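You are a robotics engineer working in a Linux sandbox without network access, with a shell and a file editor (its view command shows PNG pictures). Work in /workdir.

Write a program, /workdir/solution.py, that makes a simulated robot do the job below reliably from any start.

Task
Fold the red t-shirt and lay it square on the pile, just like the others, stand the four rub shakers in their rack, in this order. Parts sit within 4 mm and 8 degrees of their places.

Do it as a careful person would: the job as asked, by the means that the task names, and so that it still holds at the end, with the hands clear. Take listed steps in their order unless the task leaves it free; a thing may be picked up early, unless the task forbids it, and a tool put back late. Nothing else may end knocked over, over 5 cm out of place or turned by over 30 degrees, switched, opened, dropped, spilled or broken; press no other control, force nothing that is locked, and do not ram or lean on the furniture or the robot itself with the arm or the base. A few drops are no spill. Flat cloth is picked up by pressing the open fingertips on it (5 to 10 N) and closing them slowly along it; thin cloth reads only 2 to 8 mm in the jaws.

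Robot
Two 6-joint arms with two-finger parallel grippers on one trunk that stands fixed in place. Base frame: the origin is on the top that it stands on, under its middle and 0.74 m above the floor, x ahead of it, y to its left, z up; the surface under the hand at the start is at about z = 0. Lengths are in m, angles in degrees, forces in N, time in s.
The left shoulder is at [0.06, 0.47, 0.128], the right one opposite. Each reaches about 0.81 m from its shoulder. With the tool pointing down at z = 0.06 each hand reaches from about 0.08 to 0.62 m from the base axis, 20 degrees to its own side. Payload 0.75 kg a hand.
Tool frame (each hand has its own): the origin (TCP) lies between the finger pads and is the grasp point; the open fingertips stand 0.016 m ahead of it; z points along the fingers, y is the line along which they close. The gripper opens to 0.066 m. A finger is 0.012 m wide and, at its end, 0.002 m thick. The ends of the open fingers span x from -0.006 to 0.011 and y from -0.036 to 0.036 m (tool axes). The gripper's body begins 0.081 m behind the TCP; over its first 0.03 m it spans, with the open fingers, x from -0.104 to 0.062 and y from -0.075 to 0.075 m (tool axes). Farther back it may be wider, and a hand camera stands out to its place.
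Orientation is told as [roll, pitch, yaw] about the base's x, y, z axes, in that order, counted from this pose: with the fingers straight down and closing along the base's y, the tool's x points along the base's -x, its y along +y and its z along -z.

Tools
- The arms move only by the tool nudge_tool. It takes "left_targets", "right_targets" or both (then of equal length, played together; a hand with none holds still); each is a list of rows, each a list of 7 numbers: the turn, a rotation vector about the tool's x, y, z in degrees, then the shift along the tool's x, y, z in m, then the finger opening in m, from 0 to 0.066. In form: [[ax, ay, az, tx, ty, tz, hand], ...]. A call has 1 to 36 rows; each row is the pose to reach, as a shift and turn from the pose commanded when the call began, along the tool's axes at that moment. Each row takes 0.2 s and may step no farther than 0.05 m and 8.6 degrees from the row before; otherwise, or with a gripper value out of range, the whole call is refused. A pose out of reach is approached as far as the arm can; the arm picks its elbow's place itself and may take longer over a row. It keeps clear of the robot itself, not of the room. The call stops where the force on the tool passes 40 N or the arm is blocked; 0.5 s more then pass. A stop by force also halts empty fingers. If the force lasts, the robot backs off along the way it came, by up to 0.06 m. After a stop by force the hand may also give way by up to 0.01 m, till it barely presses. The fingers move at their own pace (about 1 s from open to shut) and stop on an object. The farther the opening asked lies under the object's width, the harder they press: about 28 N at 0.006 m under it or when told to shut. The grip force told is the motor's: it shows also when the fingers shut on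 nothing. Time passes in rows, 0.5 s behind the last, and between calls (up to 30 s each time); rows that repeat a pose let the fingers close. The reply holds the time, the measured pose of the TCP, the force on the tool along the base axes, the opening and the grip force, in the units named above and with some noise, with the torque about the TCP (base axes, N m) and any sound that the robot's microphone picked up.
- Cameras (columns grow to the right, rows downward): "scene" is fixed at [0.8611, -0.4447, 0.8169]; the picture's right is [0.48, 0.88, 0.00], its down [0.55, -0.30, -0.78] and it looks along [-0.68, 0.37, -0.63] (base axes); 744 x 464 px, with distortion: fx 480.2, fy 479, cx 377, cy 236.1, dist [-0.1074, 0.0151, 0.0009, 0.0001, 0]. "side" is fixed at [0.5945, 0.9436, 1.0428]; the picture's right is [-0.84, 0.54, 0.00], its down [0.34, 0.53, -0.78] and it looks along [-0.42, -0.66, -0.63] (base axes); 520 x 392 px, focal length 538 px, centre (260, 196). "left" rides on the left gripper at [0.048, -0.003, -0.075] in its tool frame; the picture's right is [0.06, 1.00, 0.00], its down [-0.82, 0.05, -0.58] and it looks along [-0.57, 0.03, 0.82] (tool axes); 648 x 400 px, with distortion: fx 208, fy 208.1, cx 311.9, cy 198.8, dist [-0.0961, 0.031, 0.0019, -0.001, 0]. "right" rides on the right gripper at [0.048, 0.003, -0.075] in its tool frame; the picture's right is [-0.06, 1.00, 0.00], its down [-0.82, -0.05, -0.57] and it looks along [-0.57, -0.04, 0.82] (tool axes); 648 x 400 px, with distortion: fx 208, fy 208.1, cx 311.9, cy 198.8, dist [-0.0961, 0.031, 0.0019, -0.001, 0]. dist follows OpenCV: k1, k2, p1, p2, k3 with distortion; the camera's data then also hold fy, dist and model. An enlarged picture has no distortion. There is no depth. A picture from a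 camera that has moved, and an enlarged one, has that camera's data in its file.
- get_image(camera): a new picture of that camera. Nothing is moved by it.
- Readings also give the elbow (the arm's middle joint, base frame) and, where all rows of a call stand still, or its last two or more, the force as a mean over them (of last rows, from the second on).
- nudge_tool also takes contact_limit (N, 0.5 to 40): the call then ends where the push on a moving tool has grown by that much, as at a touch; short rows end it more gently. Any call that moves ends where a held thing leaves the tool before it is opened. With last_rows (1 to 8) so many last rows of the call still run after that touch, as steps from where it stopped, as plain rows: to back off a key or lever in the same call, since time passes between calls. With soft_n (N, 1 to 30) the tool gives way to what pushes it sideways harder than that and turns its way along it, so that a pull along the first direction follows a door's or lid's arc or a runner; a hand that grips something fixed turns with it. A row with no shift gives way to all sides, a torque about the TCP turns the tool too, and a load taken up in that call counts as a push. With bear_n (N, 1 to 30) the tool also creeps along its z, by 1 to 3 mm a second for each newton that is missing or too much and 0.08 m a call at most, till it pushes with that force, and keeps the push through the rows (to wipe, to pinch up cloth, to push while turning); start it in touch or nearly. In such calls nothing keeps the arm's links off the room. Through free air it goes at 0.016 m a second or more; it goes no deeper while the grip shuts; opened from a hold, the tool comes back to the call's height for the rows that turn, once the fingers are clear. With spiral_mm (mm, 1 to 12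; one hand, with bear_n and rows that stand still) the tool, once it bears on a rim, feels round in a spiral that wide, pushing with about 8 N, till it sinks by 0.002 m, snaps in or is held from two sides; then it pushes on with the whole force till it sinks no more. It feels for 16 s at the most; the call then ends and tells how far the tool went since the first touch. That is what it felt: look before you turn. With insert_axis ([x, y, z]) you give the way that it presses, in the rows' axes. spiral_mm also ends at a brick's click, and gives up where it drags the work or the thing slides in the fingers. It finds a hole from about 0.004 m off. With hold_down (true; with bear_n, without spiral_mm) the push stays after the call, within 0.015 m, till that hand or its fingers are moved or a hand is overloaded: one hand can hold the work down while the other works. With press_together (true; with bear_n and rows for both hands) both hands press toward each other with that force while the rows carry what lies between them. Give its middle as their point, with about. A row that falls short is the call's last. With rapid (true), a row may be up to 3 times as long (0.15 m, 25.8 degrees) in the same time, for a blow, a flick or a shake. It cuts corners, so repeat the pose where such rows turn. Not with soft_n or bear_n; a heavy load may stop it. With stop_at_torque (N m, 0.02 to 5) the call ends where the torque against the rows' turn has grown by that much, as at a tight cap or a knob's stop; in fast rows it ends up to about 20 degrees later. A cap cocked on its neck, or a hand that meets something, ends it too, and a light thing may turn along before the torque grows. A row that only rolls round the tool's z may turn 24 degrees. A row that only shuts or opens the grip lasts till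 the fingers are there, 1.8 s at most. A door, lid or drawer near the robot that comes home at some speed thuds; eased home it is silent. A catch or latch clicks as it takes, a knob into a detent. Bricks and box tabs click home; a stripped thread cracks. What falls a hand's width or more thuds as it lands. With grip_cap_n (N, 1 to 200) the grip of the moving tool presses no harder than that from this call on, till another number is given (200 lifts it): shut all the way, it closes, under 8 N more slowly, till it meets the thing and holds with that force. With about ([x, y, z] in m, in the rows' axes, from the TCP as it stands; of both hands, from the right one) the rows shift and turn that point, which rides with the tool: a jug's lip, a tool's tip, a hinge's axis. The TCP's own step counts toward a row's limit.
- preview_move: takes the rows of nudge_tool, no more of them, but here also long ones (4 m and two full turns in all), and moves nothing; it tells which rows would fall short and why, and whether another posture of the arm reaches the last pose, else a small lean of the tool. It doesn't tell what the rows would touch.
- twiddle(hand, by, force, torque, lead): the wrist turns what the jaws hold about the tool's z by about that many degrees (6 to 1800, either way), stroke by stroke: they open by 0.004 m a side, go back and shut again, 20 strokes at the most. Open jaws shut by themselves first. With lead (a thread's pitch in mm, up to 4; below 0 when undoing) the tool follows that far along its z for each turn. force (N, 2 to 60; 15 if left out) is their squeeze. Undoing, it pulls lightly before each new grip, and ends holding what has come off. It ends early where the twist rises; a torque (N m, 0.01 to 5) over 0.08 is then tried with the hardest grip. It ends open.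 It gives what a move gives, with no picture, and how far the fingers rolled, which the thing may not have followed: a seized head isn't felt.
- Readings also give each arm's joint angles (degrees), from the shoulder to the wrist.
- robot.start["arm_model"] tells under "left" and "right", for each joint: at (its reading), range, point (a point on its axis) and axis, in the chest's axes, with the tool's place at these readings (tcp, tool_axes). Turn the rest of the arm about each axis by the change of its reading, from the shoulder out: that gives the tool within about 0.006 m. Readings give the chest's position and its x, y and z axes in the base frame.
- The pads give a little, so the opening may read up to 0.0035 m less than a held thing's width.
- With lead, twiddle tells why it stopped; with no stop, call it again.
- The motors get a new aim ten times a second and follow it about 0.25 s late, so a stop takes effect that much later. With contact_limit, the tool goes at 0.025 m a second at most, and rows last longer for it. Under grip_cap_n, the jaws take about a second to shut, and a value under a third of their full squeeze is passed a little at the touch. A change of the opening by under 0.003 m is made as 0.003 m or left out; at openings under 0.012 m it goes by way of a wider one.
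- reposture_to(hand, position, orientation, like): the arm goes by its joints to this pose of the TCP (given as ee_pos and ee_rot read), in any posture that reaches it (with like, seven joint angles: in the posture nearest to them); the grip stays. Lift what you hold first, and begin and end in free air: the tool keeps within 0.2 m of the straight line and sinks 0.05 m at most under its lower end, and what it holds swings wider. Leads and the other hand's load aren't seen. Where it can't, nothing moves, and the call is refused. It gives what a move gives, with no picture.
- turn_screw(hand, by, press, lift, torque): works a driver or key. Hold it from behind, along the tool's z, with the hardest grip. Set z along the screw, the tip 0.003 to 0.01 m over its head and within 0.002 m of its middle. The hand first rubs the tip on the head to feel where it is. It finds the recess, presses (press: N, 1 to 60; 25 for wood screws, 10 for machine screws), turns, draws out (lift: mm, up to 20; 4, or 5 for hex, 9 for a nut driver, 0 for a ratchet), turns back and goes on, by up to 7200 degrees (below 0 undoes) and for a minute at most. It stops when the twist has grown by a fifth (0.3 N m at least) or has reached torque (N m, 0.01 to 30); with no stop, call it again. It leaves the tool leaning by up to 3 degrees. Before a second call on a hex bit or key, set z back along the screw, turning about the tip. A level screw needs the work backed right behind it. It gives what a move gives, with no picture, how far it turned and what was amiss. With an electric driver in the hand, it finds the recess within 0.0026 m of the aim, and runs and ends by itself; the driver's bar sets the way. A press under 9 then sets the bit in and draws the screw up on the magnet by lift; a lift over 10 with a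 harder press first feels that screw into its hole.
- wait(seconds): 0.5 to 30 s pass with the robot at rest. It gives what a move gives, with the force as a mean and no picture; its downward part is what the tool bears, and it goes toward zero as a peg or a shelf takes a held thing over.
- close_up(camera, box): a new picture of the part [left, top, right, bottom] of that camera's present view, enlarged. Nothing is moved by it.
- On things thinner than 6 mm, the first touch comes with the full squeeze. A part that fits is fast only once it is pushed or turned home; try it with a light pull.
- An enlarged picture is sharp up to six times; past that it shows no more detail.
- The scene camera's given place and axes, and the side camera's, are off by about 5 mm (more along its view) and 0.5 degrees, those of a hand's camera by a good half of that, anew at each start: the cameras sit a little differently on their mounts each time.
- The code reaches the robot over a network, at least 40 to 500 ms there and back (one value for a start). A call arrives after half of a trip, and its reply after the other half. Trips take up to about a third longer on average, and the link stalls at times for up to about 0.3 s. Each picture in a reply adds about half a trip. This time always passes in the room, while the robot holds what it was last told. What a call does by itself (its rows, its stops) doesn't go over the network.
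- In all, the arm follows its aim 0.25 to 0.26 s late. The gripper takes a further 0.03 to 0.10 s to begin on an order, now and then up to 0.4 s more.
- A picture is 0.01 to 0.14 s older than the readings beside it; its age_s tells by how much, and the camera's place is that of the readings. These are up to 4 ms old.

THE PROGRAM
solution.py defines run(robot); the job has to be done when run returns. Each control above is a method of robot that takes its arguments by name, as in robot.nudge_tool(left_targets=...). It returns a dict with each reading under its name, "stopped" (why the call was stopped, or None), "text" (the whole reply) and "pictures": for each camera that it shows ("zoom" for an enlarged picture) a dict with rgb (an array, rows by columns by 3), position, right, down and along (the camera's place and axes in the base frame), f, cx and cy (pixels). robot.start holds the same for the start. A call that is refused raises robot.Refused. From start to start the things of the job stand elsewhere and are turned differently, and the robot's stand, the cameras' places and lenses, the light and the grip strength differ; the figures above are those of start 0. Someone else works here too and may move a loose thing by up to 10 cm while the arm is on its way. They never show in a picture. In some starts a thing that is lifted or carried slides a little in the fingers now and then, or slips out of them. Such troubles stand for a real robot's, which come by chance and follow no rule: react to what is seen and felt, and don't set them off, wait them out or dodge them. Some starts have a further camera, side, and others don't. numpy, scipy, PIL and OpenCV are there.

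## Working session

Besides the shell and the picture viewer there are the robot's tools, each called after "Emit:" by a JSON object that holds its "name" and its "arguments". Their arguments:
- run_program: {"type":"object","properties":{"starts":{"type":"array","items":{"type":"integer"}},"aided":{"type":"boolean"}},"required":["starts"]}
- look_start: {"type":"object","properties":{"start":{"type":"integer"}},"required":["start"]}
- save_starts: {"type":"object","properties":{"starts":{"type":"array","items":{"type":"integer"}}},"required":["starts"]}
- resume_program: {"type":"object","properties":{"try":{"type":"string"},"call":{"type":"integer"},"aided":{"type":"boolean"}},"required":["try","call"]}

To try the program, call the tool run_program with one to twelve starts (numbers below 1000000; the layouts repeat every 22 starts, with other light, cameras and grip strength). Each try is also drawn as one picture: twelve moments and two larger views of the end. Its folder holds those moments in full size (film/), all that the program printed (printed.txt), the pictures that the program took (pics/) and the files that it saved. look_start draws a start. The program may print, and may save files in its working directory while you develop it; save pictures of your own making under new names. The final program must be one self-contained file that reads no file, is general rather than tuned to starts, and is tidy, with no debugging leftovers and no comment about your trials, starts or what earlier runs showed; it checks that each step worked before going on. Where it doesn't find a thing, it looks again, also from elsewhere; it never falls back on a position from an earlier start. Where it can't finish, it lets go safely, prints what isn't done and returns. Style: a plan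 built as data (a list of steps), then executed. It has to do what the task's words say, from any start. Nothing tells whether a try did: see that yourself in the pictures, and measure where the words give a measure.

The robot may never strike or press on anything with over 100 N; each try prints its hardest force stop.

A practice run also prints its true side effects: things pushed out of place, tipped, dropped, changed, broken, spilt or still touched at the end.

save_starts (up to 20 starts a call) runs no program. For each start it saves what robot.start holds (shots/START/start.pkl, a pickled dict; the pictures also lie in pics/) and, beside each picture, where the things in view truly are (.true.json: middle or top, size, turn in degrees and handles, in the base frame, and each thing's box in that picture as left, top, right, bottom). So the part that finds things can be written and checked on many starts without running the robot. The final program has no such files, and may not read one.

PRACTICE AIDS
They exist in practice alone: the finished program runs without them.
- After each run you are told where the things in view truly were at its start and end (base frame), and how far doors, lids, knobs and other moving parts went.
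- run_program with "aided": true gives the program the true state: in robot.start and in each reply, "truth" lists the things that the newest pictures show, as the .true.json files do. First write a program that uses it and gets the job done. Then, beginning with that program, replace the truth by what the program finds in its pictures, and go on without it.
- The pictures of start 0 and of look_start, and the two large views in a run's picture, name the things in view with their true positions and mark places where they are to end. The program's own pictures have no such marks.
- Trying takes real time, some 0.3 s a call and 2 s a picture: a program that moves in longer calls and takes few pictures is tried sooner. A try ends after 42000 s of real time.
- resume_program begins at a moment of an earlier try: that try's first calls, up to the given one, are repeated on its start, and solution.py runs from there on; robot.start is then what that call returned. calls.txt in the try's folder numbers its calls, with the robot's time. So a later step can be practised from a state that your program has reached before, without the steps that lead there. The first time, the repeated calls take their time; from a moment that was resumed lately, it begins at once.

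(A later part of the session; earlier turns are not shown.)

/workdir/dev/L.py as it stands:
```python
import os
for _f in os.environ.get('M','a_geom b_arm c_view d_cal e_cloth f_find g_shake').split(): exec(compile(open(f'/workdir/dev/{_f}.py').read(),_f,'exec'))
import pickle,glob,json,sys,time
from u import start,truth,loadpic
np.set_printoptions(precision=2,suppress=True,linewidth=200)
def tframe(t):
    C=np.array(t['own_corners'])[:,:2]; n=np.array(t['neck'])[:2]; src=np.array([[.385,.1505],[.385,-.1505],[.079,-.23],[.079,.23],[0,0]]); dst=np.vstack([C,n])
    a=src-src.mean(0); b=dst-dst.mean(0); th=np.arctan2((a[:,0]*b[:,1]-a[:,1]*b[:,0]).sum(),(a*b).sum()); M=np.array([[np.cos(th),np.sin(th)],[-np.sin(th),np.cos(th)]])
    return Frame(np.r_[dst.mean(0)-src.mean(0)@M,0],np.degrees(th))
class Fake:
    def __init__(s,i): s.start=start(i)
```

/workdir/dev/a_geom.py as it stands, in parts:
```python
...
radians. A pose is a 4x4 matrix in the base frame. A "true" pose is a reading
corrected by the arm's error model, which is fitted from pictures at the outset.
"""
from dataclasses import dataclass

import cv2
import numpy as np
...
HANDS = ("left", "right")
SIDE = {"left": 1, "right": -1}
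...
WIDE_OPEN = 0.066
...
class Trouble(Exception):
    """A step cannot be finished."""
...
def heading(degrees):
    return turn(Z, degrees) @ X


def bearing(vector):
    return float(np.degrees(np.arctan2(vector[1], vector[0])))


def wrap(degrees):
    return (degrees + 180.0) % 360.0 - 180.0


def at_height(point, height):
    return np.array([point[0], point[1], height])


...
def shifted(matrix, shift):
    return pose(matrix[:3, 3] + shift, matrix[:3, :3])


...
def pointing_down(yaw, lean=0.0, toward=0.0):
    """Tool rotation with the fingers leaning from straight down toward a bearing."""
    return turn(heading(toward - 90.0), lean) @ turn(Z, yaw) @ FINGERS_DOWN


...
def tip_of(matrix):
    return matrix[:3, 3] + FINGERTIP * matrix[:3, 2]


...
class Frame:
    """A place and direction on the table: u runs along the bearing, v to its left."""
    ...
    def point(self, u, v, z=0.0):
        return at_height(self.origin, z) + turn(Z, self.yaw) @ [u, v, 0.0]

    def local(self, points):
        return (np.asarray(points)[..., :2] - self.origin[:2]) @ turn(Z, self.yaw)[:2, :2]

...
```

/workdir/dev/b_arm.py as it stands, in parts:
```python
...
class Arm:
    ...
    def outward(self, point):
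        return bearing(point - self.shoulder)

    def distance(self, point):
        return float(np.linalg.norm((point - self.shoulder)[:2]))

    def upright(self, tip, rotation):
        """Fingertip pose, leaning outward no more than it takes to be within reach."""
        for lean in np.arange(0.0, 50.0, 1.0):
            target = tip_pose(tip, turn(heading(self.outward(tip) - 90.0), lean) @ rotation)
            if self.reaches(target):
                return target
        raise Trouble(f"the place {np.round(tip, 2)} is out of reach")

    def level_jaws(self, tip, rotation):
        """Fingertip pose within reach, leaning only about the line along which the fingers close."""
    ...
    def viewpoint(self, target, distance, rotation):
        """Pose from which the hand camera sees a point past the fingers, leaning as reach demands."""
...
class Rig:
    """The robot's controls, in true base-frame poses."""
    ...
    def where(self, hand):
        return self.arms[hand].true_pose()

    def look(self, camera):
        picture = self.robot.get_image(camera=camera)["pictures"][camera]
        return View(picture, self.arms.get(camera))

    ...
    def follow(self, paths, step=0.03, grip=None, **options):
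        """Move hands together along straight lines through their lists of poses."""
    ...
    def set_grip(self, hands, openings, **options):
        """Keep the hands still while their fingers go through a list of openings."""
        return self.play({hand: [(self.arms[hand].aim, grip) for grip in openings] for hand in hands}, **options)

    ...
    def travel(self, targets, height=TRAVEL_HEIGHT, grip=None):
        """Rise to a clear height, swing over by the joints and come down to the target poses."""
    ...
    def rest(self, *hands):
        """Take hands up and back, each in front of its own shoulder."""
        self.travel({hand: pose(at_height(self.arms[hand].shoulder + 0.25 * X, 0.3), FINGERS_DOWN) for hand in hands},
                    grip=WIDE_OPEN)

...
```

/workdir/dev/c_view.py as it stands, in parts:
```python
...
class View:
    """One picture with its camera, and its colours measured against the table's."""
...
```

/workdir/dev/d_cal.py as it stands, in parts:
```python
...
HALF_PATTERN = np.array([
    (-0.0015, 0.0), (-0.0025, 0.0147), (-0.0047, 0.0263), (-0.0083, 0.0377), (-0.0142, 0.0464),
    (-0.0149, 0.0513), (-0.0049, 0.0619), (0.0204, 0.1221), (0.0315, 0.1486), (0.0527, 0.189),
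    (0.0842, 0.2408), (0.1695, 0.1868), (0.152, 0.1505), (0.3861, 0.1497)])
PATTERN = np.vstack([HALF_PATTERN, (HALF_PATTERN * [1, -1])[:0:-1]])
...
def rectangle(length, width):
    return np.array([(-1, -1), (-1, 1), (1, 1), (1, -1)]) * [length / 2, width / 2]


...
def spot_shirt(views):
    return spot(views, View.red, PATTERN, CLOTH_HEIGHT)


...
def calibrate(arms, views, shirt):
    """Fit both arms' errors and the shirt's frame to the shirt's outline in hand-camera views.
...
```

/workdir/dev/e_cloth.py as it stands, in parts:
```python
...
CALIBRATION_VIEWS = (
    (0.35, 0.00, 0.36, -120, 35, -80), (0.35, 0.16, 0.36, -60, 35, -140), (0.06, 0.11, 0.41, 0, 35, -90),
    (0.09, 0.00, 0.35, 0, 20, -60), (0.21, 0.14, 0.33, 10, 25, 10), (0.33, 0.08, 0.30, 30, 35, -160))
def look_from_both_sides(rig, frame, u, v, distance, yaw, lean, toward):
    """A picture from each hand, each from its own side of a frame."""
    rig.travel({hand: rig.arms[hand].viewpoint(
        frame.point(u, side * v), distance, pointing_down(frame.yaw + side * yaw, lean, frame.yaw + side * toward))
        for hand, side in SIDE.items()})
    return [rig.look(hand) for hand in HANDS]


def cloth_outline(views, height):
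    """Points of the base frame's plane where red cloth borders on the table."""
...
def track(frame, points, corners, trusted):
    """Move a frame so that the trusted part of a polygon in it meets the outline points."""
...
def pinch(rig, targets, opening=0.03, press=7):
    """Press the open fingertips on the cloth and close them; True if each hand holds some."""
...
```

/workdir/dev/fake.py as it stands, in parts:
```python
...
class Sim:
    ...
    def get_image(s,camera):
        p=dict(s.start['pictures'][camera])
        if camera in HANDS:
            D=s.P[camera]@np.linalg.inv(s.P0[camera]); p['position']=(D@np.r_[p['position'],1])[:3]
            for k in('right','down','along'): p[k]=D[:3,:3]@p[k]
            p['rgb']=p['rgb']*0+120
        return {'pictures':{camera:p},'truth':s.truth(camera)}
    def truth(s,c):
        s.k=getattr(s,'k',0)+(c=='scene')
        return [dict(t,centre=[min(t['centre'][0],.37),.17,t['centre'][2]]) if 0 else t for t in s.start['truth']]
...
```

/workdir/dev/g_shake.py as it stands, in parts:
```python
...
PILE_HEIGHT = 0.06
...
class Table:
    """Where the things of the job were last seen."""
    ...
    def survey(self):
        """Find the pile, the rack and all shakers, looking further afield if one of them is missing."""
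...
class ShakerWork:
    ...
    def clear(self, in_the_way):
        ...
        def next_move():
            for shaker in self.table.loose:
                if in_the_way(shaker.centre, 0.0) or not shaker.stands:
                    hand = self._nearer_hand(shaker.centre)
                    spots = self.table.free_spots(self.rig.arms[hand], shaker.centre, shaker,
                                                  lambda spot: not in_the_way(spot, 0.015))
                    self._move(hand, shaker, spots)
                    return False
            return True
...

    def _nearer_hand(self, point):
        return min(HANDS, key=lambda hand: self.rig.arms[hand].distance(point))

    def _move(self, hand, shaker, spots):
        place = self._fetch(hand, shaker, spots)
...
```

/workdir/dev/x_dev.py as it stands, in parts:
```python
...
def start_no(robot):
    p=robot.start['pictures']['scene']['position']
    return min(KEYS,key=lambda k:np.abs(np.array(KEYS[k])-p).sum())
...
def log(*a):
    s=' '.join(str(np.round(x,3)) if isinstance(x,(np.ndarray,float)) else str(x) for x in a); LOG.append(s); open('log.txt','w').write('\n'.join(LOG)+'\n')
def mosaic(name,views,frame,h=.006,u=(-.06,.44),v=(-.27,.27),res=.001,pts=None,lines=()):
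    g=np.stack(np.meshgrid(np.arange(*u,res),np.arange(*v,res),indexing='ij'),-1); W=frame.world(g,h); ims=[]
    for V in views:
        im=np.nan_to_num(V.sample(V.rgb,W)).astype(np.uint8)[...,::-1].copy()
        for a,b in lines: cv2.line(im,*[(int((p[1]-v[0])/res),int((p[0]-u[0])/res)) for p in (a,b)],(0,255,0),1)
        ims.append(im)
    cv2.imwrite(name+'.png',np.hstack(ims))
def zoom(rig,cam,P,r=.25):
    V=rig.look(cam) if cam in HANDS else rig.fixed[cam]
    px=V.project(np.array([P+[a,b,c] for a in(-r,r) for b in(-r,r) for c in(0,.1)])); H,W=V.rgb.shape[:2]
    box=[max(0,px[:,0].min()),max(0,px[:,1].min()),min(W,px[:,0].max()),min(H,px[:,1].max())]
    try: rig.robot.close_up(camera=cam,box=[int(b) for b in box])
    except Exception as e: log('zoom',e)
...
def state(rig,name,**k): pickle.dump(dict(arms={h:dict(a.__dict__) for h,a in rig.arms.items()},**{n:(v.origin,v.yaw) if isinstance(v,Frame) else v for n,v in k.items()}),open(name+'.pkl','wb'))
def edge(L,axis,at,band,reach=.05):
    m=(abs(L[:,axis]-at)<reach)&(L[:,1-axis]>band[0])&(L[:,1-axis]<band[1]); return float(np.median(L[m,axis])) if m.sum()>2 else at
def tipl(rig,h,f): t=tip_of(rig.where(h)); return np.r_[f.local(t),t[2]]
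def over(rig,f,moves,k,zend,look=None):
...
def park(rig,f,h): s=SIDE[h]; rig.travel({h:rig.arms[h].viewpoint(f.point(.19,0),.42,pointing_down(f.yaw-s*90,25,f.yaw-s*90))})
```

View /tmp/a.png

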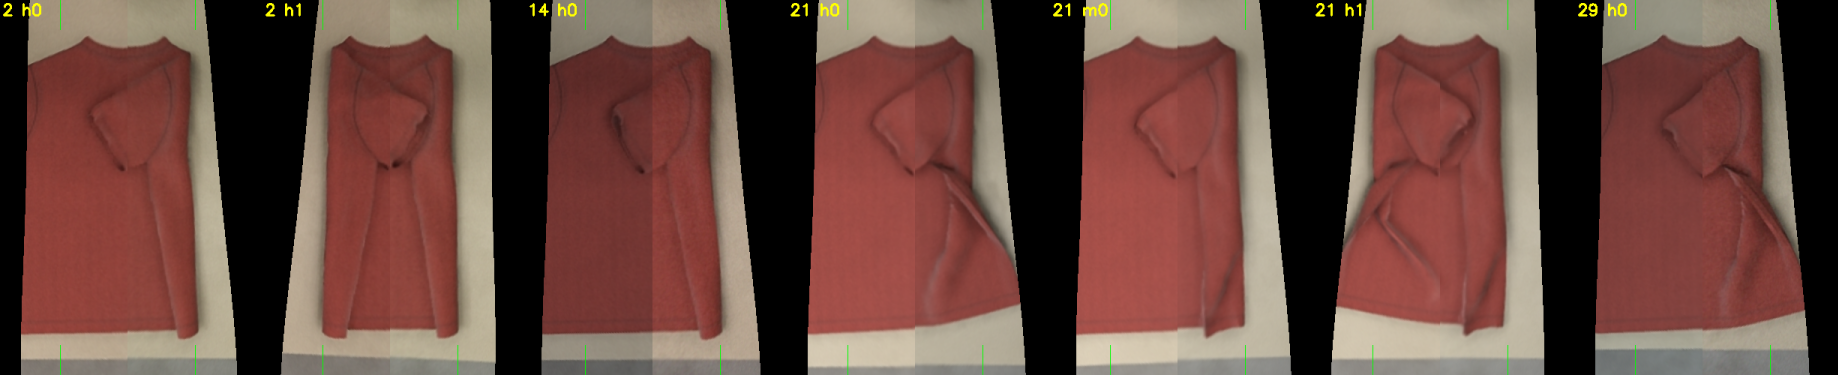

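```bash
cd /workdir/dev
cat > h_shirt.py <<'E'


# ---------------------------------------------------------------- moving the pile

# Half of the outline of a folded shirt on the pile: u runs from its collar to its fold.
HALF_FOLDED = np.array([(-0.087, 0.0), (-0.089, 0.03), (-0.095, 0.045), (-0.083, 0.056), (-0.076, 0.076),
                        (-0.06, 0.087), (0.0, 0.086), (0.08, 0.08), (0.09, 0.072), (0.095, 0.0)])
FOLDED = np.vstack([HALF_FOLDED, (HALF_FOLDED * [1, -1])[-2:0:-1]])
# Both hands reach the pile here, and the folded shirt waits just in front of it.
MEETING_PLACE = Frame(np.array([0.405, 0.04, 0.0]), 0.0)
WAITING_PLACE = Frame(MEETING_PLACE.point(-0.228, 0), 0.0)


def between(first, second, share):
    return Frame(first.origin + share * (second.origin - first.origin), first.yaw + share * (second.yaw - first.yaw))


def steer(rig, hand, frames, height, press):
    """Press the open fingertips on the middle of a flat thing and slide it through a list of frames."""
    arm = rig.arms[hand]
    spins = [frame.yaw - arm.outward(frame.origin) for frame in frames]
    offset = (max(spins) + min(spins)) / 2
    path = [arm.upright(frame.point(0, 0, height), pointing_down(frame.yaw - offset)) for frame in frames]
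    rig.travel({hand: shifted(path[0], 0.03 * Z)}, grip=WIDE_OPEN)
    rig.follow({hand: [shifted(path[0], 0.006 * Z)]}, step=0.01)
    bearing_down = dict(bear_n=press, insert_axis=(-arm.read[2, :3]).tolist())
    rig.set_grip([hand], [WIDE_OPEN] * 3, **bearing_down)
    rise = tip_of(rig.where(hand))[2] - height
    rig.follow({hand: [shifted(place, rise * Z) for place in path[1:]]}, step=0.012, **bearing_down)
    rig.follow({hand: [shifted(rig.where(hand), 0.05 * Z)]})


class PileWork:
    """Brings the pile within reach of both hands, and back to where it was."""

    PRESS = 7

    def __init__(self, rig, table):
        self.rig, self.table = rig, table
        self.home = None

    def measure(self, height=PILE_HEIGHT - 0.01):
        """Find the pile's frame from straight above it."""
        rig, table = self.rig, self.table
        hand = rig.nearer_hand(table.pile.origin)
        for _ in range(3):
            rig.travel({hand: rig.arms[hand].viewpoint(table.pile.point(-0.02, 0, height), 0.36,
                                                       pointing_down(table.pile.yaw))}, grip=WIDE_OPEN)
            view, before = rig.look(hand), table.pile
            points = cloth_outline([view], height)
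            table.pile = track(before, points, FOLDED, lambda local: (abs(local) < 0.135).all(1))
            if np.linalg.norm(table.pile.origin - before.origin) < 0.025:
                break
        return table.pile

    def fetch(self):
        self.home = self.measure()
        for _ in range(3):
            pile = self.table.pile
            corner = Frame(np.array([MEETING_PLACE.origin[0], pile.origin[1], 0.0]), pile.yaw / 2)
            steer(self.rig, self.rig.nearer_hand(pile.origin), [pile, corner, between(corner, MEETING_PLACE, 0.5),
                                                                MEETING_PLACE], PILE_HEIGHT, self.PRESS)
            self.table.pile = MEETING_PLACE
            pile = self.measure()
            if np.linalg.norm(pile.origin - MEETING_PLACE.origin) < 0.018 and abs(pile.yaw) < 7:
                return
        raise Trouble("the pile does not slide to the shirt")

    def put_back(self):
        for _ in range(7):
            pile = self.table.pile
            way = pile.local(self.home.origin)
            if np.linalg.norm(way) < 0.018 and abs(pile.yaw - self.home.yaw) < 15:
                return
            self._push(pile)
            self.measure(PILE_HEIGHT + 0.005)
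        raise Trouble("the pile does not slide back to its place")

    def _push(self, pile):
        """Push low on one side of the pile, as far toward its place as one hand can."""
        rig = self.rig
        way = pile.local(self.home.origin)
        side = 90.0 * np.round(bearing(way) / 90.0)
        slant = np.clip(bearing(way) - side, -20, 20)
        length = np.linalg.norm(way) * np.cos(np.radians(bearing(way) - side - slant))
        spin = np.clip(self.home.yaw - pile.yaw, -100 * length, 100 * length)
        goal = Frame(pile.origin + length * heading(pile.yaw + side + slant), pile.yaw + spin)
        depth = 0.092 if side % 180 else 0.1
        contact = -depth / np.cos(np.radians(slant)) * heading(side + slant)

        def pushing(hand, share, gap=0.0, height=0.012):
            frame = between(pile, goal, share)
            toward = frame.yaw + side
            yaw = toward if abs(wrap(toward - rig.arms[hand].outward(frame.origin))) < 110 else toward + 180
            target = rig.arms[hand].upright(frame.point(*(contact - gap * heading(side))[:2], height),
                                            pointing_down(yaw, 18, toward))
            lean = np.degrees(np.arcsin(target[:3, 2] @ heading(toward)))
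            return target if 15 < lean < 33 and abs(target[2, 1]) < 0.15 else None

        def longest_push(hand):
            shares = np.linspace(0, 1, 13)
            if rig.arms[hand].distance(pile.origin) > 0.8 or pushing(hand, 0, 0.035) is None:
                return []
            return list(takewhile(lambda share: pushing(hand, share) is not None, shares))

        hand = max(HANDS, key=lambda hand: len(longest_push(hand)))
        shares = longest_push(hand)
        if len(shares) < 2:
            raise Trouble("no hand can get behind the pile")
        rig.rest(*(other for other in HANDS if other != hand))
        rig.travel({hand: pushing(hand, 0, 0.035)}, height=0.19, grip=WIDE_OPEN)
        rig.follow({hand: [pushing(hand, share) for share in shares]}, step=0.012)
        away = -0.03 * heading(pile.yaw + side)
        rig.follow({hand: [shifted(rig.where(hand), away + 0.01 * Z)]}, step=0.015)
        self.table.pile = between(pile, goal, shares[-1])


# ---------------------------------------------------------------- folding the shirt

SLEEVE_GRIP = (0.121, 0.205)
STATIONS = (0.04, 0.12, 0.2, 0.28, 0.36)       # where along the shirt its width is measured
HEM = PATTERN[:, 0].max()


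def edge(points, axis, near, band, reach=0.05):
    """Where an outline that runs across an axis lies on it, within a band of the other axis."""
    chosen = (abs(points[:, axis] - near) < reach) & (points[:, 1 - axis] > band[0]) & (points[:, 1 - axis] < band[1])
    return float(np.median(points[chosen, axis])) if chosen.sum() > 2 else near


def leaning_inward(frame, hand):
    """Tool rotation that closes along a frame's u and leaves room for the other hand."""
    inward = frame.yaw - 90.0 * SIDE[hand]
    return pointing_down(inward, 28, inward)


class ShirtWork:
    """Folds the shirt's sides in and its collar over its hem, turns it round and draws it onto the pile."""

    SLEEVE_END = (0.106, -0.013)
    SLEEVE_ARC = (0.0, 0.6)
    SHOULDER_GRIP = (0.018, 0.02, 0.04)
    SHOULDER_END = 0.025
    SHOULDER_ARC = 0.8
    FOLD_GRIP = (0.018, 0.02, 0.046)
    CLIMB = ((-0.135, 0.065), (-0.105, 0.105), (-0.05, 0.1), (0.06, 0.088), (0.08, 0.08))

    def __init__(self, rig, table):
        self.rig, self.table = rig, table
        self.frame = None            # of the open shirt at its neck; once folded, of its middle
        self.shape = PATTERN         # its outline in that frame
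        self.points = None           # that outline as last seen

    def find(self):
        """Find the shirt, and use its known outline to measure the errors of both arms."""
        rig = self.rig
        self.frame = spot_shirt([View(picture, rig.arms.get(camera))
                                 for camera, picture in rig.robot.start["pictures"].items()])
        views = [view for station in CALIBRATION_VIEWS for view in look_from_both_sides(rig, self.frame, *station)]
        self.frame, fits = calibrate(list(rig.arms.values()), views, self.frame)

    def _look(self, u, height):
        self.views = look_from_both_sides(self.rig, self.frame, u, 0.0, 0.42, -90, 25, -90)
        return cloth_outline(self.views, height)

    def _carry(self, paths, onward):
        """Take pinched cloth along paths, let go and draw the fingers off it."""
        rig = self.rig
        rig.follow(paths, step=0.018)
        rig.set_grip(list(paths), [0.03])
        ends = {hand: (tip_of(path[-1]) + 0.015 * onward, path[-1][:3, :3]) for hand, path in paths.items()}
        rig.follow({hand: [rig.arms[hand].upright(tip + rise * Z, rotation) for rise in (0.0, 0.06)]
                    for hand, (tip, rotation) in ends.items()}, step=0.02)

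    def fold_side(self, hand):
        side = SIDE[hand]
        (u, v), (end_u, end_v), (aside, arc) = SLEEVE_GRIP, self.SLEEVE_END, self.SLEEVE_ARC
        peak = arc * (v - end_v) / 2
        self._fold_over(hand, (u, v), 32, [
            (u + 0.6 * aside, v + 0.25 * (end_v - v), 0.006 + 0.5 * peak), (u + aside, (v + end_v) / 2, peak),
            (u + 0.8 * aside + 0.2 * (end_u - u), v + 0.8 * (end_v - v), 0.014 + 0.4 * peak), (end_u, end_v, 0.022)])
        lower = self.points[(self.points[:, 0] > 0.27) & (self.points[:, 0] < 0.42)] * [1, side]
        lower = lower[lower[:, 1] < 0.17]
        u, v = lower[np.argsort(lower[:, 1])[-2:]].mean(0)
        if v > 0.118 and u < 0.372:
            self._fold_over(hand, (u, v - 0.011), 0, [(u + 0.01, 0.1, 0.045), (0.368, 0.06, 0.04), (0.376, 0.03, 0.018)])
        widths = [edge(self.points, 1, side * 0.1, (u - 0.015, u + 0.015), 0.06) for u in STATIONS]
        folded = np.vstack([HALF_PATTERN[:7] * [1, side], [(0.008, widths[0])], np.c_[STATIONS, widths], [(HEM, widths[-1])]])
        other = self.shape[self.shape[:, 1] * side < 0]
        self.shape = np.vstack([folded, other] if side > 0 else [other, folded[::-1]])
        return widths

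    def _fold_over(self, hand, grip, twist, waypoints):
        """Pinch the cloth on one hand's side and lay it inward; v counts toward that side."""
        rig, arm, side, shirt = self.rig, self.rig.arms[hand], SIDE[hand], self.frame
        pinch(rig, {hand: arm.level_jaws(shirt.point(grip[0], side * grip[1], 0.004), pointing_down(shirt.yaw - side * twist))})
        shares = [(grip[1] - v) / (grip[1] - waypoints[-1][1]) for _, v, _ in waypoints]
        self._carry({hand: [arm.upright(shirt.point(u, side * v, z), pointing_down(shirt.yaw + side * twist * (2 * share - 1)))
                            for (u, v, z), share in zip(waypoints, shares)]}, heading(shirt.yaw - side * 90))
        points = self._look(0.19, 0.005)
        self.frame = track(shirt, points, self.shape, lambda local: (local[:, 1] * side < 0.06)
                           & (abs(local[:, 1]) < 0.27) & (local[:, 0] < 0.45))
        self.points = self.frame.local(points)

    def fold_in_half(self):
        rig, shirt = self.rig, self.frame
        u, inset, opening = self.SHOULDER_GRIP
        end = edge(self.points, 0, HEM, (-0.03, 0.03)) - self.SHOULDER_END
        targets, paths = {}, {}
        for hand, side in SIDE.items():
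            arm, rotation = rig.arms[hand], leaning_inward(shirt, hand)
            v = edge(self.points, 1, side * 0.085, (0.02, 0.06)) - side * inset
            end_v = v + sum(edge(self.points, 1, s * 0.085, (0.3, 0.37)) - edge(self.points, 1, s * 0.085, (0.02, 0.06))
                            for s in (1, -1)) / 2
            targets[hand] = arm.level_jaws(shirt.point(u, v, 0.012), rotation)
            paths[hand] = [arm.upright(shirt.point(u + share * (end - u), v + share * (end_v - v), 0.012 + 0.016 * share
                                                   + (self.SHOULDER_ARC * (end - u) / 2 - 0.006) * (1 - abs(2 * share - 1))), rotation)
                           for share in (0.25, 0.5, 0.75, 1.0)]
        pinch(rig, targets, opening)
        self._carry(paths, heading(shirt.yaw))
        self.frame = Frame(shirt.point(HEM - 0.092, 0), shirt.yaw + 180)
        self._measure_folded()

    def _measure_folded(self):
        """Set the frame on the folded shirt's middle and square with its fold and sides."""
        yaw = self.frame.yaw
        self.views = look_from_both_sides(self.rig, Frame(self.frame.origin, (yaw + 90) % 180 - 90), 0, 0.0, 0.42, -90, 25, -90)
        points = cloth_outline(self.views, 0.01)
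        for _ in range(2):
            self.frame = track(self.frame, points, rectangle(0.19, 0.18), lambda local: (abs(local) < 0.13).all(1))
        self.points = self.frame.local(points)

    def turn_round(self):
        for _ in range(3):
            start = self.frame
            spin = wrap(WAITING_PLACE.yaw - start.yaw)
            if abs(spin) < 8 and np.linalg.norm(start.origin - WAITING_PLACE.origin) < 0.02:
                return
            hand = self.rig.nearer_hand(start.origin)
            if abs(spin) > 120:
                spin = -SIDE[hand] * ((-SIDE[hand] * spin) % 360)
            frames = [Frame(between(start, WAITING_PLACE, share).origin,
                            start.yaw + 1.06 * spin * np.clip((share - 0.1) / 0.7, 0, 1)) for share in np.linspace(0, 1, 11)]
            steer(self.rig, hand, frames, 0.014, 4)
            self.frame = WAITING_PLACE
            self._measure_folded()

    def draw_onto_pile(self):
        rig, folded, pile = self.rig, self.frame, self.table.pile
        margin, inset, opening = self.FOLD_GRIP
        fold = edge(self.points, 0, 0.095, (-0.06, 0.06), 0.03)
        left, right = (edge(self.points, 1, side * 0.09, (fold - 0.05, fold - 0.015)) for side in (1, -1))
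        spread = (left - right) / 2 - inset
        pinch(rig, {hand: rig.arms[hand].level_jaws(folded.point(fold - margin, (left + right) / 2 + side * spread, 0.018),
                                                    leaning_inward(folded, hand)) for hand, side in SIDE.items()}, opening)
        start = Frame(folded.point(fold - margin, (left + right) / 2), folded.yaw)
        aside = pile.local(start.origin)[1]
        paths = {hand: [] for hand in HANDS}
        for (u, z), share in zip(self.CLIMB, (0.8, 0.4, 0, 0, 0)):
            bar = Frame(pile.point(u, share * aside), pile.yaw + share * (folded.yaw - pile.yaw))
            for hand, side in SIDE.items():
                paths[hand].append(rig.arms[hand].upright(bar.point(0, side * spread, z), leaning_inward(bar, hand)))
        self._carry(paths, heading(pile.yaw))
        self.frame = pile
E
python3 - <<'E'
import re
p='/workdir/dev/b_arm.py'; s=open(p).read()
s=s.replace('''    def look(self, camera):''','''    def nearer_hand(self, point):
        return min(HANDS, key=lambda hand: self.arms[hand].distance(point))

    def look(self, camera):''')
open(p,'w').write(s)
p='/workdir/dev/a_geom.py'; s=open(p).read()
s=s.replace('from dataclasses import dataclass\n','from dataclasses import dataclass\nfrom itertools import takewhile\n')
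open(p,'w').write(s)
p='/workdir/dev/g_shake.py'; s=open(p).read()
s=s.replace('self._nearer_hand(','self.rig.nearer_hand(').replace('''    def _nearer_hand(self, point):
        return min(HANDS, key=lambda hand: self.rig.arms[hand].distance(point))

''','')
open(p,'w').write(s)
E
cat >> x_dev.py <<'E'
def spy(cls,name,f):
    old=getattr(cls,name)
    def new(*a,**k):
        r=old(*a,**k); f(r,*a); return r
    setattr(cls,name,new)
def print(*a): log('PRINT',*a)
mm=lambda v:(np.asarray(v)*1000).round().astype(int).tolist()
def fr(f): return mm(f.origin[:2])+[round(float(f.yaw),1)]
def tr(rig,key):
    T=[t for t in rig.robot.get_image(camera='scene').get('truth',[]) if t['name'].startswith(key)]
    return max(T,key=lambda t:t['centre'][2]) if T else None
E
python3 - <<'E'
p='/workdir/dev/x_dev.py'; s=open(p).read()
i=s.index('def edge('); j=s.index('def tipl'); s=s[:i]+s[j:]
open(p,'w').write(s)
E
cat > x8.py <<'E'
S=ShirtWork
A=dict(); HEMP=dict(SLEEVE_END=(.116,-.013),SLEEVE_ARC=(-.02,1.1))
VAR={2:A,7:dict(SHOULDER_GRIP=(.014,.015,.034),SHOULDER_ARC=.95),14:dict(SLEEVE_END=(.106,-.025),FOLD_GRIP=(.012,.02,.046)),21:dict(HEMP),
     0:dict(SHOULDER_END=.012,FOLD_GRIP=(.025,.015,.06)),6:dict(HEMP,SHOULDER_ARC=.6,FOLD_GRIP=(.012,.015,.036)),16:dict(SLEEVE_END=(.111,-.02),SLEEVE_ARC=(0,.45),SHOULDER_GRIP=(.026,.015,.046)),
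     28:dict(SHOULDER_GRIP=(.008,.028,.034),SHOULDER_END=.015),29:dict(SLEEVE_END=(.111,-.02),SHOULDER_ARC=.65,FOLD_GRIP=(.006,.02,.04))}
def run(robot):
    n=start_no(robot); rig=Rig(robot); rig.fixed={c:View(robot.start['pictures'][c]) for c in rig.fixed_cameras}; table=Table(rig); sw=S(rig,table); pw=PileWork(rig,table); sw.__dict__.update(VAR.get(n,{})); log(n,VAR.get(n))
    _p=pinch
    def pn(rig,T,*a): r=_p(rig,T,*a); log(' pinch',[(h[0],rig.opening(h),mm(tip_of(rig.where(h))-tip_of(T[h]))) for h in T],rig.reply['clock']); return r
    globals()['pinch']=pn
    spy(Rig,'follow',lambda r,g,*a:r or log('  stop',str(g.reply['stopped'])[:150],[k for k in g.reply if 'reach' in k],[mm(g.where(h)[:3,3]) for h in a[0]]))
    spy(PileWork,'measure',lambda r,*a:log(' pile',fr(r)))
    spy(S,'_measure_folded',lambda r,w:log(' folded',fr(w.frame),mm([edge(w.points,0,s*.095,(-.06,.06),.03) for s in(-1,1)]),mm([edge(w.points,1,s*.09,(u-.02,u+.02),.04) for s in(1,-1) for u in(-.05,.06)])))
    def st(name): state(rig,name,frame=sw.frame,shape=sw.shape,points=sw.points,pile=table.pile,home=pw.home)
    try:
        sw.find(); table.survey(); log('start',fr(sw.frame),fr(table.pile)); park(rig,sw.frame,'right')
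        for h in HANDS: log('side',mm(sw.fold_side(h)))
        mosaic('m1',sw.views,sw.frame); st('s1'); f=sw.frame
        sw.fold_in_half(); mosaic('m2',sw.views,sw.frame,h=.012,u=(-.15,.15)); st('s2')
        sw.turn_round(); mosaic('m3',sw.views,WAITING_PLACE,h=.012,u=(-.15,.15)); st('s3')
        rig.rest('right'); pw.fetch(); t=tr(rig,'folded'); log('true pile',t and (t['centre'],t['yaw']-90)); st('s4')
        sw.draw_onto_pile(); rig.set_grip(HANDS,[.066]); pile=table.pile
        mosaic('m4',look_from_both_sides(rig,pile,0,0,.42,-90,25,-90),pile,h=.068,u=(-.15,.15)); zoom(rig,'scene',pile.point(0,0),.13); t=tr(rig,'red t'); log('true',t,tr(rig,'folded')); st('s5')
        pw.put_back(); log('back',fr(pw.home),fr(table.pile)); mosaic('m5',[rig.look('left')],table.pile,h=.068,u=(-.15,.15))
    except Trouble as e: log('TROUBLE',e)
    rig.rest(*HANDS)
E
sed -i "s/'a_geom b_arm c_view d_cal e_cloth f_find g_shake'/'a_geom b_arm c_view d_cal e_cloth f_find g_shake h_shirt'/" L.py
cat > t6.py <<'E'
from fake import *
src=open('/workdir/solution.py').read(); os.makedirs('/tmp/w',exist_ok=True); os.chdir('/tmp/w')
for i in map(int,sys.argv[1:]):
    g={'__name__':'__main__'}; exec(compile(src,'sol','exec'),g); g['cloth_rays']=lambda v:np.array([[0,0,1.]])
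    T=truth(i); F=g['Frame']; g['track']=lambda f,*a:f
    g['cloth_outline']=lambda v,h:np.array([[.45,0.],[.45,.01],[.44,.01],[.4,.0],[.4,.01]])
    g['spot_shakers']=lambda v:[g['Shaker'](np.array(t['centre']),Z) for t in T if t['name']=='rub shaker']
    t=max([t for t in T if t['name'].startswith('folded')],key=lambda t:t['centre'][2]); g['spot_pile']=lambda v:F(at_height(t['centre'],0),t['yaw']-90)
    old=g['spot']; k=[t for t in T if t['name']=='display rack'][0]; g['spot']=lambda v,c,*a:F(at_height(k['centre'],0),0) if c==g['View'].brown else old(v,c,*a)
    r=Sim(i); t0=time.time(); g['run'](r); print(i,r.n,r.rows,round(time.time()-t0),'min sep',min(np.linalg.norm((t['left']-t['right'])[:3,3]) for t in r.tr[150:]).round(3),[l for l in g['LOG'] if 'PRINT' in l or 'TROUBLE' in l or l.startswith(' pile')][2:])
E
./mk a_geom.py b_arm.py c_view.py d_cal.py e_cloth.py f_find.py g_shake.py h_shirt.py x_dev.py x8.py; nproc; (for i in 2 7 14 21 0 6 16 1 3 4 5 8; do echo $i; done) | xargs -P 4 -n 3 python3 -W ignore t6.py 2>&1 | tail -30
```

```text
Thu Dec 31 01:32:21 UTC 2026
2
2 87 718 6 min sep 0.132 [' pile [395, 245, -6.0]', ' pile [390, 347, -9.0]']
7 86 691 6 min sep 0.143 [' pile [394, 241, -4.5]', ' pile [390, 308, -6.0]']
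14 86 691 6 min sep 0.132 [' pile [404, 218, 1.5]', ' pile [404, 277, 2.0]']
21 86 695 8 min sep 0.132 [' pile [370, 243, -7.5]', ' pile [363, 284, -9.0]']
0 87 718 6 min sep 0.132 [' pile [363, 258, -14.2]', ' pile [359, 302, -17.0]']
6 87 730 6 min sep 0.132 [' pile [397, 224, -4.0]', ' pile [389, 408, -8.0]']
16 86 689 7 min sep 0.142 [' pile [384, 227, -0.7]', ' pile [373, 321, -1.0]']
1 86 705 7 min sep 0.132 [' pile [399, 200, 6.7]', ' pile [391, 423, 16.0]']
3 91 725 7 min sep 0.132 [' pile [399, 183, 8.2]', ' pile [397, 208, 9.6]', ' pile [394, 285, 14.0]']
4 87 729 8 min sep 0.131 [' pile [383, 242, -12.8]', ' pile [368, 386, -22.0]']
5 86 707 7 min sep 0.132 [' pile [398, 209, 5.0]', ' pile [392, 378, 10.0]']
8 98 758 6 min sep 0.132 [' pile [396, 215, 4.7]', ' pile [391, 302, 7.0]']
```

Emit:
{"name": "run_program", "arguments": {"starts": [0,2,6,7,14,16,21,28,29], "aided": true}}

```text
start 0: the program ran to its end; ended at 221 s after 120 calls; force stops 0; side effects: crew pile was pushed out of place; picture: runs/014_start0/film.png
truly, at the start (base frame, m): red t-shirt middle [0.305, -0.05, 0.002], its own corners (two of the hem, then the upper outer ends) [[0.505, 0.107, 0.002], [0.515, -0.194, 0.003], [0.212, -0.284, 0.003], [0.196, 0.176, 0.003]], the middle of its top edge [0.125, -0.057, 0.002], 100% lying open; rub shaker middle [0.208, -0.424, 0.046], turned 27.0 degrees; rub shaker middle [0.227, -0.566, 0.046], turned 57.0 degrees; rub shaker middle [0.006, 0.283, 0.046], turned -51.0 degrees; rub shaker middle [0.117, 0.256, 0.046], turned -150.0 degrees; folded red t-shirt middle [0.355, 0.302, 0.051], turned 73.0 degrees; display rack middle [0.36, -0.395, 0.014], turned 90.0 degrees; folded red t-shirt middle [0.363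, 0.301, 0.03], turned 74.0 degrees; folded red t-shirt middle [0.359, 0.308, 0.01], turned 71.0 degrees
truly, at the end (base frame, m): red t-shirt middle [0.426, 0.243, 0.073], its own corners (two of the hem, then the upper outer ends) [[0.313, 0.216, 0.065], [0.366, 0.343, 0.069], [0.375, 0.216, 0.066], [0.421, 0.292, 0.072]], the middle of its top edge [0.345, 0.273, 0.067], 28% lying open; rub shaker middle [0.208, -0.424, 0.046], turned 27.0 degrees; rub shaker middle [0.227, -0.566, 0.046], turned 57.0 degrees; rub shaker middle [0.006, 0.283, 0.046], turned -51.0 degrees; rub shaker middle [0.117, 0.256, 0.046], turned -150.0 degrees; display rack middle [0.36, -0.395, 0.014], turned 90.0 degrees; folded red t-shirt middle [0.426, 0.238, 0.051], turned 67.0 degrees; folded red t-shirt middle [0.404, 0.247, 0.03], turned 72.0 degrees; folded red t-shirt middle [0.4, 0.248, 0.01], turned 71.0 degrees

start 2: the program ran to its end; ended at 242 s after 138 calls; force stops 0; side effects: crew pile was pushed out of place; picture: runs/014_start2/film.png
truly, at the start (base frame, m): red t-shirt middle [0.305, -0.05, 0.002], its own corners (two of the hem, then the upper outer ends) [[0.505, 0.107, 0.002], [0.515, -0.194, 0.003], [0.212, -0.284, 0.003], [0.196, 0.176, 0.003]], the middle of its top edge [0.125, -0.057, 0.002], 100% lying open; rub shaker middle [0.198, -0.483, 0.046], turned -76.0 degrees; rub shaker middle [0.199, -0.374, 0.046], turned -17.0 degrees; rub shaker middle [0.111, 0.206, 0.046], turned -147.0 degrees; rub shaker middle [0.11, 0.336, 0.046], turned 127.0 degrees; folded red t-shirt middle [0.39, 0.347, 0.051], turned 81.0 degrees; folded red t-shirt middle [0.397, 0.346, 0.03], turned 82.0 degrees; display rack middle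 [0.36, -0.395, 0.014], turned 90.0 degrees; folded red t-shirt middle [0.392, 0.353, 0.01], turned 79.0 degrees
truly, at the end (base frame, m): red t-shirt middle [0.473, 0.356, 0.073], its own corners (two of the hem, then the upper outer ends) [[0.37, 0.318, 0.053], [0.395, 0.422, 0.051], [0.463, 0.336, 0.066], [0.461, 0.407, 0.082]], the middle of its top edge [0.392, 0.379, 0.067], 26% lying open; rub shaker middle [0.198, -0.483, 0.046], turned -76.0 degrees; rub shaker middle [0.199, -0.374, 0.046], turned -17.0 degrees; rub shaker middle [0.111, 0.206, 0.046], turned -147.0 degrees; rub shaker middle [0.11, 0.336, 0.046], turned 127.0 degrees; display rack middle [0.36, -0.395, 0.014], turned 90.0 degrees; folded red t-shirt middle [0.462, 0.348, 0.03], turned 79.0 degrees; folded red t-shirt middle [0.496, 0.343, 0.051], turned 78.0 degrees; folded red t-shirt middle [0.455, 0.348, 0.01], turned 78.0 degrees

start 6: the program ran to its end; ended at 322 s after 149 calls; force stops 0; side effects: crew pile was pushed out of place; picture: runs/014_start6/film.png
truly, at the start (base frame, m): red t-shirt middle [0.305, 0.05, 0.002], its own corners (two of the hem, then the upper outer ends) [[0.505, 0.207, 0.002], [0.515, -0.094, 0.003], [0.212, -0.184, 0.003], [0.196, 0.276, 0.003]], the middle of its top edge [0.125, 0.043, 0.002], 100% lying open; rub shaker middle [0.351, -0.422, 0.046], turned 36.0 degrees; rub shaker middle [0.027, -0.323, 0.046], turned -27.0 degrees; rub shaker middle [0.209, 0.529, 0.046], turned 155.0 degrees; rub shaker middle [0.032, 0.225, 0.046], turned -40.0 degrees; display rack middle [0.36, -0.295, 0.014], turned 90.0 degrees; folded red t-shirt middle [0.389, 0.408, 0.051], turned 82.0 degrees; folded red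 t-shirt middle [0.396, 0.408, 0.03], turned 84.0 degrees; folded red t-shirt middle [0.391, 0.414, 0.01], turned 81.0 degrees
truly, at the end (base frame, m): red t-shirt middle [0.463, 0.298, 0.07], its own corners (two of the hem, then the upper outer ends) [[0.35, 0.278, 0.048], [0.362, 0.344, 0.054], [0.443, 0.252, 0.073], [0.468, 0.352, 0.076]], the middle of its top edge [0.39, 0.321, 0.069], 28% lying open; rub shaker middle [0.351, -0.422, 0.046], turned 36.0 degrees; rub shaker middle [0.027, -0.323, 0.046], turned -27.0 degrees; rub shaker middle [0.209, 0.529, 0.046], turned 155.0 degrees; rub shaker middle [0.032, 0.225, 0.046], turned -40.0 degrees; display rack middle [0.36, -0.295, 0.014], turned 90.0 degrees; folded red t-shirt middle [0.489, 0.293, 0.051], turned 77.0 degrees; folded red t-shirt middle [0.463, 0.298, 0.03], turned 78.0 degrees; folded red t-shirt middle [0.457, 0.299, 0.01], turned 78.0 degrees

start 7: the program ran to its end; ended at 248 s after 133 calls; force stops 0; side effects: none; picture: runs/014_start7/film.png
truly, at the start (base frame, m): red t-shirt middle [0.319, -0.055, 0.002], its own corners (two of the hem, then the upper outer ends) [[0.52, 0.101, 0.002], [0.528, -0.2, 0.002], [0.224, -0.288, 0.003], [0.212, 0.172, 0.003]], the middle of its top edge [0.139, -0.06, 0.002], 100% lying open; rub shaker middle [0.066, -0.306, 0.046], turned -34.0 degrees; rub shaker middle [0.21, -0.403, 0.046], turned 54.0 degrees; rub shaker middle [0.054, 0.335, 0.046], turned 129.0 degrees; rub shaker middle [0.125, 0.191, 0.046], turned 137.0 degrees; display rack middle [0.36, -0.395, 0.014], turned 90.0 degrees; folded red t-shirt middle [0.39, 0.308, 0.051], turned 84.0 degrees; folded red t-shirt middle [0.396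, 0.308, 0.03], turned 85.0 degrees; folded red t-shirt middle [0.391, 0.314, 0.01], turned 82.0 degrees
truly, at the end (base frame, m): red t-shirt middle [0.413, 0.314, 0.071], its own corners (two of the hem, then the upper outer ends) [[0.303, 0.263, 0.058], [0.329, 0.388, 0.044], [0.397, 0.378, 0.074], [0.414, 0.362, 0.082]], the middle of its top edge [0.335, 0.341, 0.058], 29% lying open; rub shaker middle [0.066, -0.306, 0.046], turned -34.0 degrees; rub shaker middle [0.21, -0.403, 0.046], turned 54.0 degrees; rub shaker middle [0.054, 0.335, 0.046], turned 129.0 degrees; rub shaker middle [0.125, 0.191, 0.046], turned 137.0 degrees; display rack middle [0.36, -0.395, 0.014], turned 90.0 degrees; folded red t-shirt middle [0.408, 0.309, 0.03], turned 78.0 degrees; folded red t-shirt middle [0.439, 0.294, 0.051], turned 73.0 degrees; folded red t-shirt middle [0.402, 0.309, 0.01], turned 78.0 degrees

start 14: the program ran to its end; ended at 226 s after 122 calls; force stops 0; side effects: none; picture: runs/014_start14/film.png
truly, at the start (base frame, m): red t-shirt middle [0.305, -0.05, 0.002], its own corners (two of the hem, then the upper outer ends) [[0.505, 0.108, 0.002], [0.515, -0.194, 0.003], [0.212, -0.284, 0.003], [0.196, 0.176, 0.003]], the middle of its top edge [0.125, -0.056, 0.002], 100% lying open; rub shaker middle [0.232, -0.478, 0.046], turned 170.0 degrees; rub shaker middle [0.157, -0.369, 0.046], turned -166.0 degrees; rub shaker middle [0.212, 0.449, 0.046], turned 123.0 degrees; rub shaker middle [0.121, 0.278, 0.046], turned -7.0 degrees; display rack middle [0.36, -0.395, 0.014], turned 90.0 degrees; folded red t-shirt middle [0.404, 0.277, 0.051], turned 92.0 degrees; folded red t-shirt middle [0.409, 0.275, 0.03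], turned 93.0 degrees; folded red t-shirt middle [0.403, 0.282, 0.01], turned 90.0 degrees
truly, at the end (base frame, m): red t-shirt middle [0.431, 0.287, 0.073], its own corners (two of the hem, then the upper outer ends) [[0.334, 0.241, 0.05], [0.335, 0.339, 0.049], [0.414, 0.334, 0.073], [0.425, 0.347, 0.081]], the middle of its top edge [0.351, 0.291, 0.066], 27% lying open; rub shaker middle [0.232, -0.478, 0.046], turned 170.0 degrees; rub shaker middle [0.157, -0.369, 0.046], turned -166.0 degrees; rub shaker middle [0.212, 0.449, 0.046], turned 123.0 degrees; rub shaker middle [0.121, 0.278, 0.046], turned -7.0 degrees; display rack middle [0.36, -0.395, 0.014], turned 90.0 degrees; folded red t-shirt middle [0.453, 0.281, 0.051], turned 87.0 degrees; folded red t-shirt middle [0.424, 0.282, 0.03], turned 89.0 degrees; folded red t-shirt middle [0.418, 0.283, 0.01], turned 88.0 degrees

start 16: the program ran to its end; ended at 277 s after 130 calls; force stops 0; side effects: none; picture: runs/014_start16/film.png
truly, at the start (base frame, m): red t-shirt middle [0.305, -0.05, 0.002], its own corners (two of the hem, then the upper outer ends) [[0.505, 0.108, 0.002], [0.515, -0.194, 0.003], [0.212, -0.284, 0.003], [0.196, 0.176, 0.003]], the middle of its top edge [0.125, -0.056, 0.002], 100% lying open; rub shaker middle [0.397, -0.524, 0.046], turned 91.0 degrees; rub shaker middle [0.113, -0.26, 0.046], turned -47.0 degrees; rub shaker middle [0.061, 0.276, 0.046], turned 166.0 degrees; rub shaker middle [0.179, 0.357, 0.046], turned -170.0 degrees; display rack middle [0.36, -0.395, 0.014], turned 90.0 degrees; folded red t-shirt middle [0.373, 0.321, 0.051], turned 89.0 degrees; folded red t-shirt middle [0.378, 0.321, 0.03], turned 91.0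 degrees; folded red t-shirt middle [0.372, 0.327, 0.01], turned 88.0 degrees
truly, at the end (base frame, m): red t-shirt middle [0.396, 0.319, 0.075], its own corners (two of the hem, then the upper outer ends) [[0.308, 0.237, 0.063], [0.296, 0.373, 0.066], [0.417, 0.281, 0.078], [0.378, 0.368, 0.079]], the middle of its top edge [0.307, 0.322, 0.068], 27% lying open; rub shaker middle [0.397, -0.524, 0.046], turned 91.0 degrees; rub shaker middle [0.113, -0.26, 0.046], turned -47.0 degrees; rub shaker middle [0.061, 0.276, 0.046], turned 166.0 degrees; rub shaker middle [0.179, 0.357, 0.046], turned -170.0 degrees; display rack middle [0.36, -0.395, 0.014], turned 90.0 degrees; folded red t-shirt middle [0.393, 0.315, 0.051], turned 91.0 degrees; folded red t-shirt middle [0.337, 0.321, 0.03], turned 91.0 degrees; folded red t-shirt middle [0.345, 0.323, 0.01], turned 89.0 degrees

start 21: the program ran to its end; ended at 282 s after 149 calls; force stops 0; side effects: none; picture: runs/014_start21/film.png
truly, at the start (base frame, m): red t-shirt middle [0.295, -0.048, 0.002], its own corners (two of the hem, then the upper outer ends) [[0.495, 0.109, 0.002], [0.505, -0.192, 0.002], [0.202, -0.282, 0.003], [0.186, 0.178, 0.003]], the middle of its top edge [0.115, -0.055, 0.002], 100% lying open; rub shaker middle [0.136, -0.321, 0.046], turned -69.0 degrees; rub shaker middle [0.248, -0.574, 0.046], turned -96.0 degrees; rub shaker middle [0.195, 0.406, 0.046], turned -167.0 degrees; rub shaker middle [0.097, 0.26, 0.046], turned -81.0 degrees; display rack middle [0.36, -0.395, 0.014], turned 90.0 degrees; folded red t-shirt middle [0.363, 0.284, 0.051], turned 81.0 degrees; folded red t-shirt middle [0.37, 0.283, 0.03], turned 82.0 degrees; folded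 red t-shirt middle [0.365, 0.29, 0.01], turned 80.0 degrees
truly, at the end (base frame, m): red t-shirt middle [0.443, 0.257, 0.067], its own corners (two of the hem, then the upper outer ends) [[0.405, 0.181, 0.086], [0.354, 0.282, 0.083], [0.439, 0.283, 0.094], [0.459, 0.275, 0.09]], the middle of its top edge [0.447, 0.176, 0.064], 23% lying open; rub shaker middle [0.136, -0.321, 0.046], turned -69.0 degrees; rub shaker middle [0.248, -0.574, 0.046], turned -96.0 degrees; rub shaker middle [0.195, 0.406, 0.046], turned -167.0 degrees; rub shaker middle [0.097, 0.26, 0.046], turned -81.0 degrees; display rack middle [0.36, -0.395, 0.014], turned 90.0 degrees; folded red t-shirt middle [0.367, 0.273, 0.051], turned 81.0 degrees; folded red t-shirt middle [0.321, 0.291, 0.03], turned 79.0 degrees; folded red t-shirt middle [0.337, 0.291, 0.01], turned 77.0 degrees

start 28: the program ran to its end; ended at 234 s after 120 calls; force stops 0; side effects: none; picture: runs/014_start28/film.png
truly, at the start (base frame, m): red t-shirt middle [0.305, 0.05, 0.002], its own corners (two of the hem, then the upper outer ends) [[0.505, 0.207, 0.002], [0.515, -0.094, 0.003], [0.212, -0.184, 0.003], [0.196, 0.276, 0.003]], the middle of its top edge [0.125, 0.043, 0.002], 100% lying open; rub shaker middle [0.351, -0.422, 0.046], turned 36.0 degrees; rub shaker middle [0.027, -0.323, 0.046], turned -27.0 degrees; rub shaker middle [0.209, 0.529, 0.046], turned 155.0 degrees; rub shaker middle [0.032, 0.225, 0.046], turned -40.0 degrees; display rack middle [0.36, -0.295, 0.014], turned 90.0 degrees; folded red t-shirt middle [0.389, 0.408, 0.051], turned 82.0 degrees; folded red t-shirt middle [0.396, 0.408, 0.03], turned 84.0 degrees; folded red t-shirt middle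 [0.391, 0.414, 0.01], turned 81.0 degrees
truly, at the end (base frame, m): red t-shirt middle [0.424, 0.412, 0.072], its own corners (two of the hem, then the upper outer ends) [[0.316, 0.372, 0.056], [0.325, 0.485, 0.05], [0.426, 0.42, 0.066], [0.425, 0.453, 0.073]], the middle of its top edge [0.345, 0.44, 0.067], 27% lying open; rub shaker middle [0.351, -0.422, 0.046], turned 36.0 degrees; rub shaker middle [0.027, -0.323, 0.046], turned -27.0 degrees; rub shaker middle [0.209, 0.529, 0.046], turned 155.0 degrees; rub shaker middle [0.032, 0.225, 0.046], turned -40.0 degrees; folded red t-shirt middle [0.44, 0.404, 0.051], turned 74.0 degrees; folded red t-shirt middle [0.418, 0.404, 0.03], turned 79.0 degrees; folded red t-shirt middle [0.412, 0.403, 0.01], turned 79.0 degrees; display rack middle [0.36, -0.295, 0.014], turned 90.0 degrees

start 29: the program ran to its end; ended at 268 s after 137 calls; force stops 0; side effects: none; picture: runs/014_start29/film.png
truly, at the start (base frame, m): red t-shirt middle [0.319, -0.055, 0.002], its own corners (two of the hem, then the upper outer ends) [[0.52, 0.101, 0.002], [0.528, -0.2, 0.002], [0.224, -0.288, 0.003], [0.212, 0.172, 0.003]], the middle of its top edge [0.139, -0.06, 0.002], 100% lying open; rub shaker middle [0.066, -0.306, 0.046], turned -34.0 degrees; rub shaker middle [0.21, -0.403, 0.046], turned 54.0 degrees; rub shaker middle [0.054, 0.335, 0.046], turned 129.0 degrees; rub shaker middle [0.125, 0.191, 0.046], turned 137.0 degrees; display rack middle [0.36, -0.395, 0.014], turned 90.0 degrees; folded red t-shirt middle [0.39, 0.308, 0.051], turned 84.0 degrees; folded red t-shirt middle [0.396, 0.308, 0.03], turned 85.0 degrees; folded red t-shirt middle [0.391, 0.314, 0.01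], turned 82.0 degrees
truly, at the end (base frame, m): red t-shirt middle [0.213, 0.029, 0.013], its own corners (two of the hem, then the upper outer ends) [[0.122, -0.053, 0.007], [0.11, 0.093, 0.007], [0.208, 0.055, 0.005], [0.202, 0.088, 0.022]], the middle of its top edge [0.126, 0.021, 0.006], 27% lying open; rub shaker middle [0.066, -0.306, 0.046], turned -34.0 degrees; rub shaker middle [0.21, -0.403, 0.046], turned 54.0 degrees; rub shaker middle [0.054, 0.335, 0.046], turned 129.0 degrees; rub shaker middle [0.125, 0.191, 0.046], turned 137.0 degrees; display rack middle [0.36, -0.395, 0.014], turned 90.0 degrees; folded red t-shirt middle [0.394, 0.31, 0.051], turned 82.0 degrees; folded red t-shirt middle [0.352, 0.315, 0.03], turned 81.0 degrees; folded red t-shirt middle [0.367, 0.313, 0.01], turned 83.0 degrees
```

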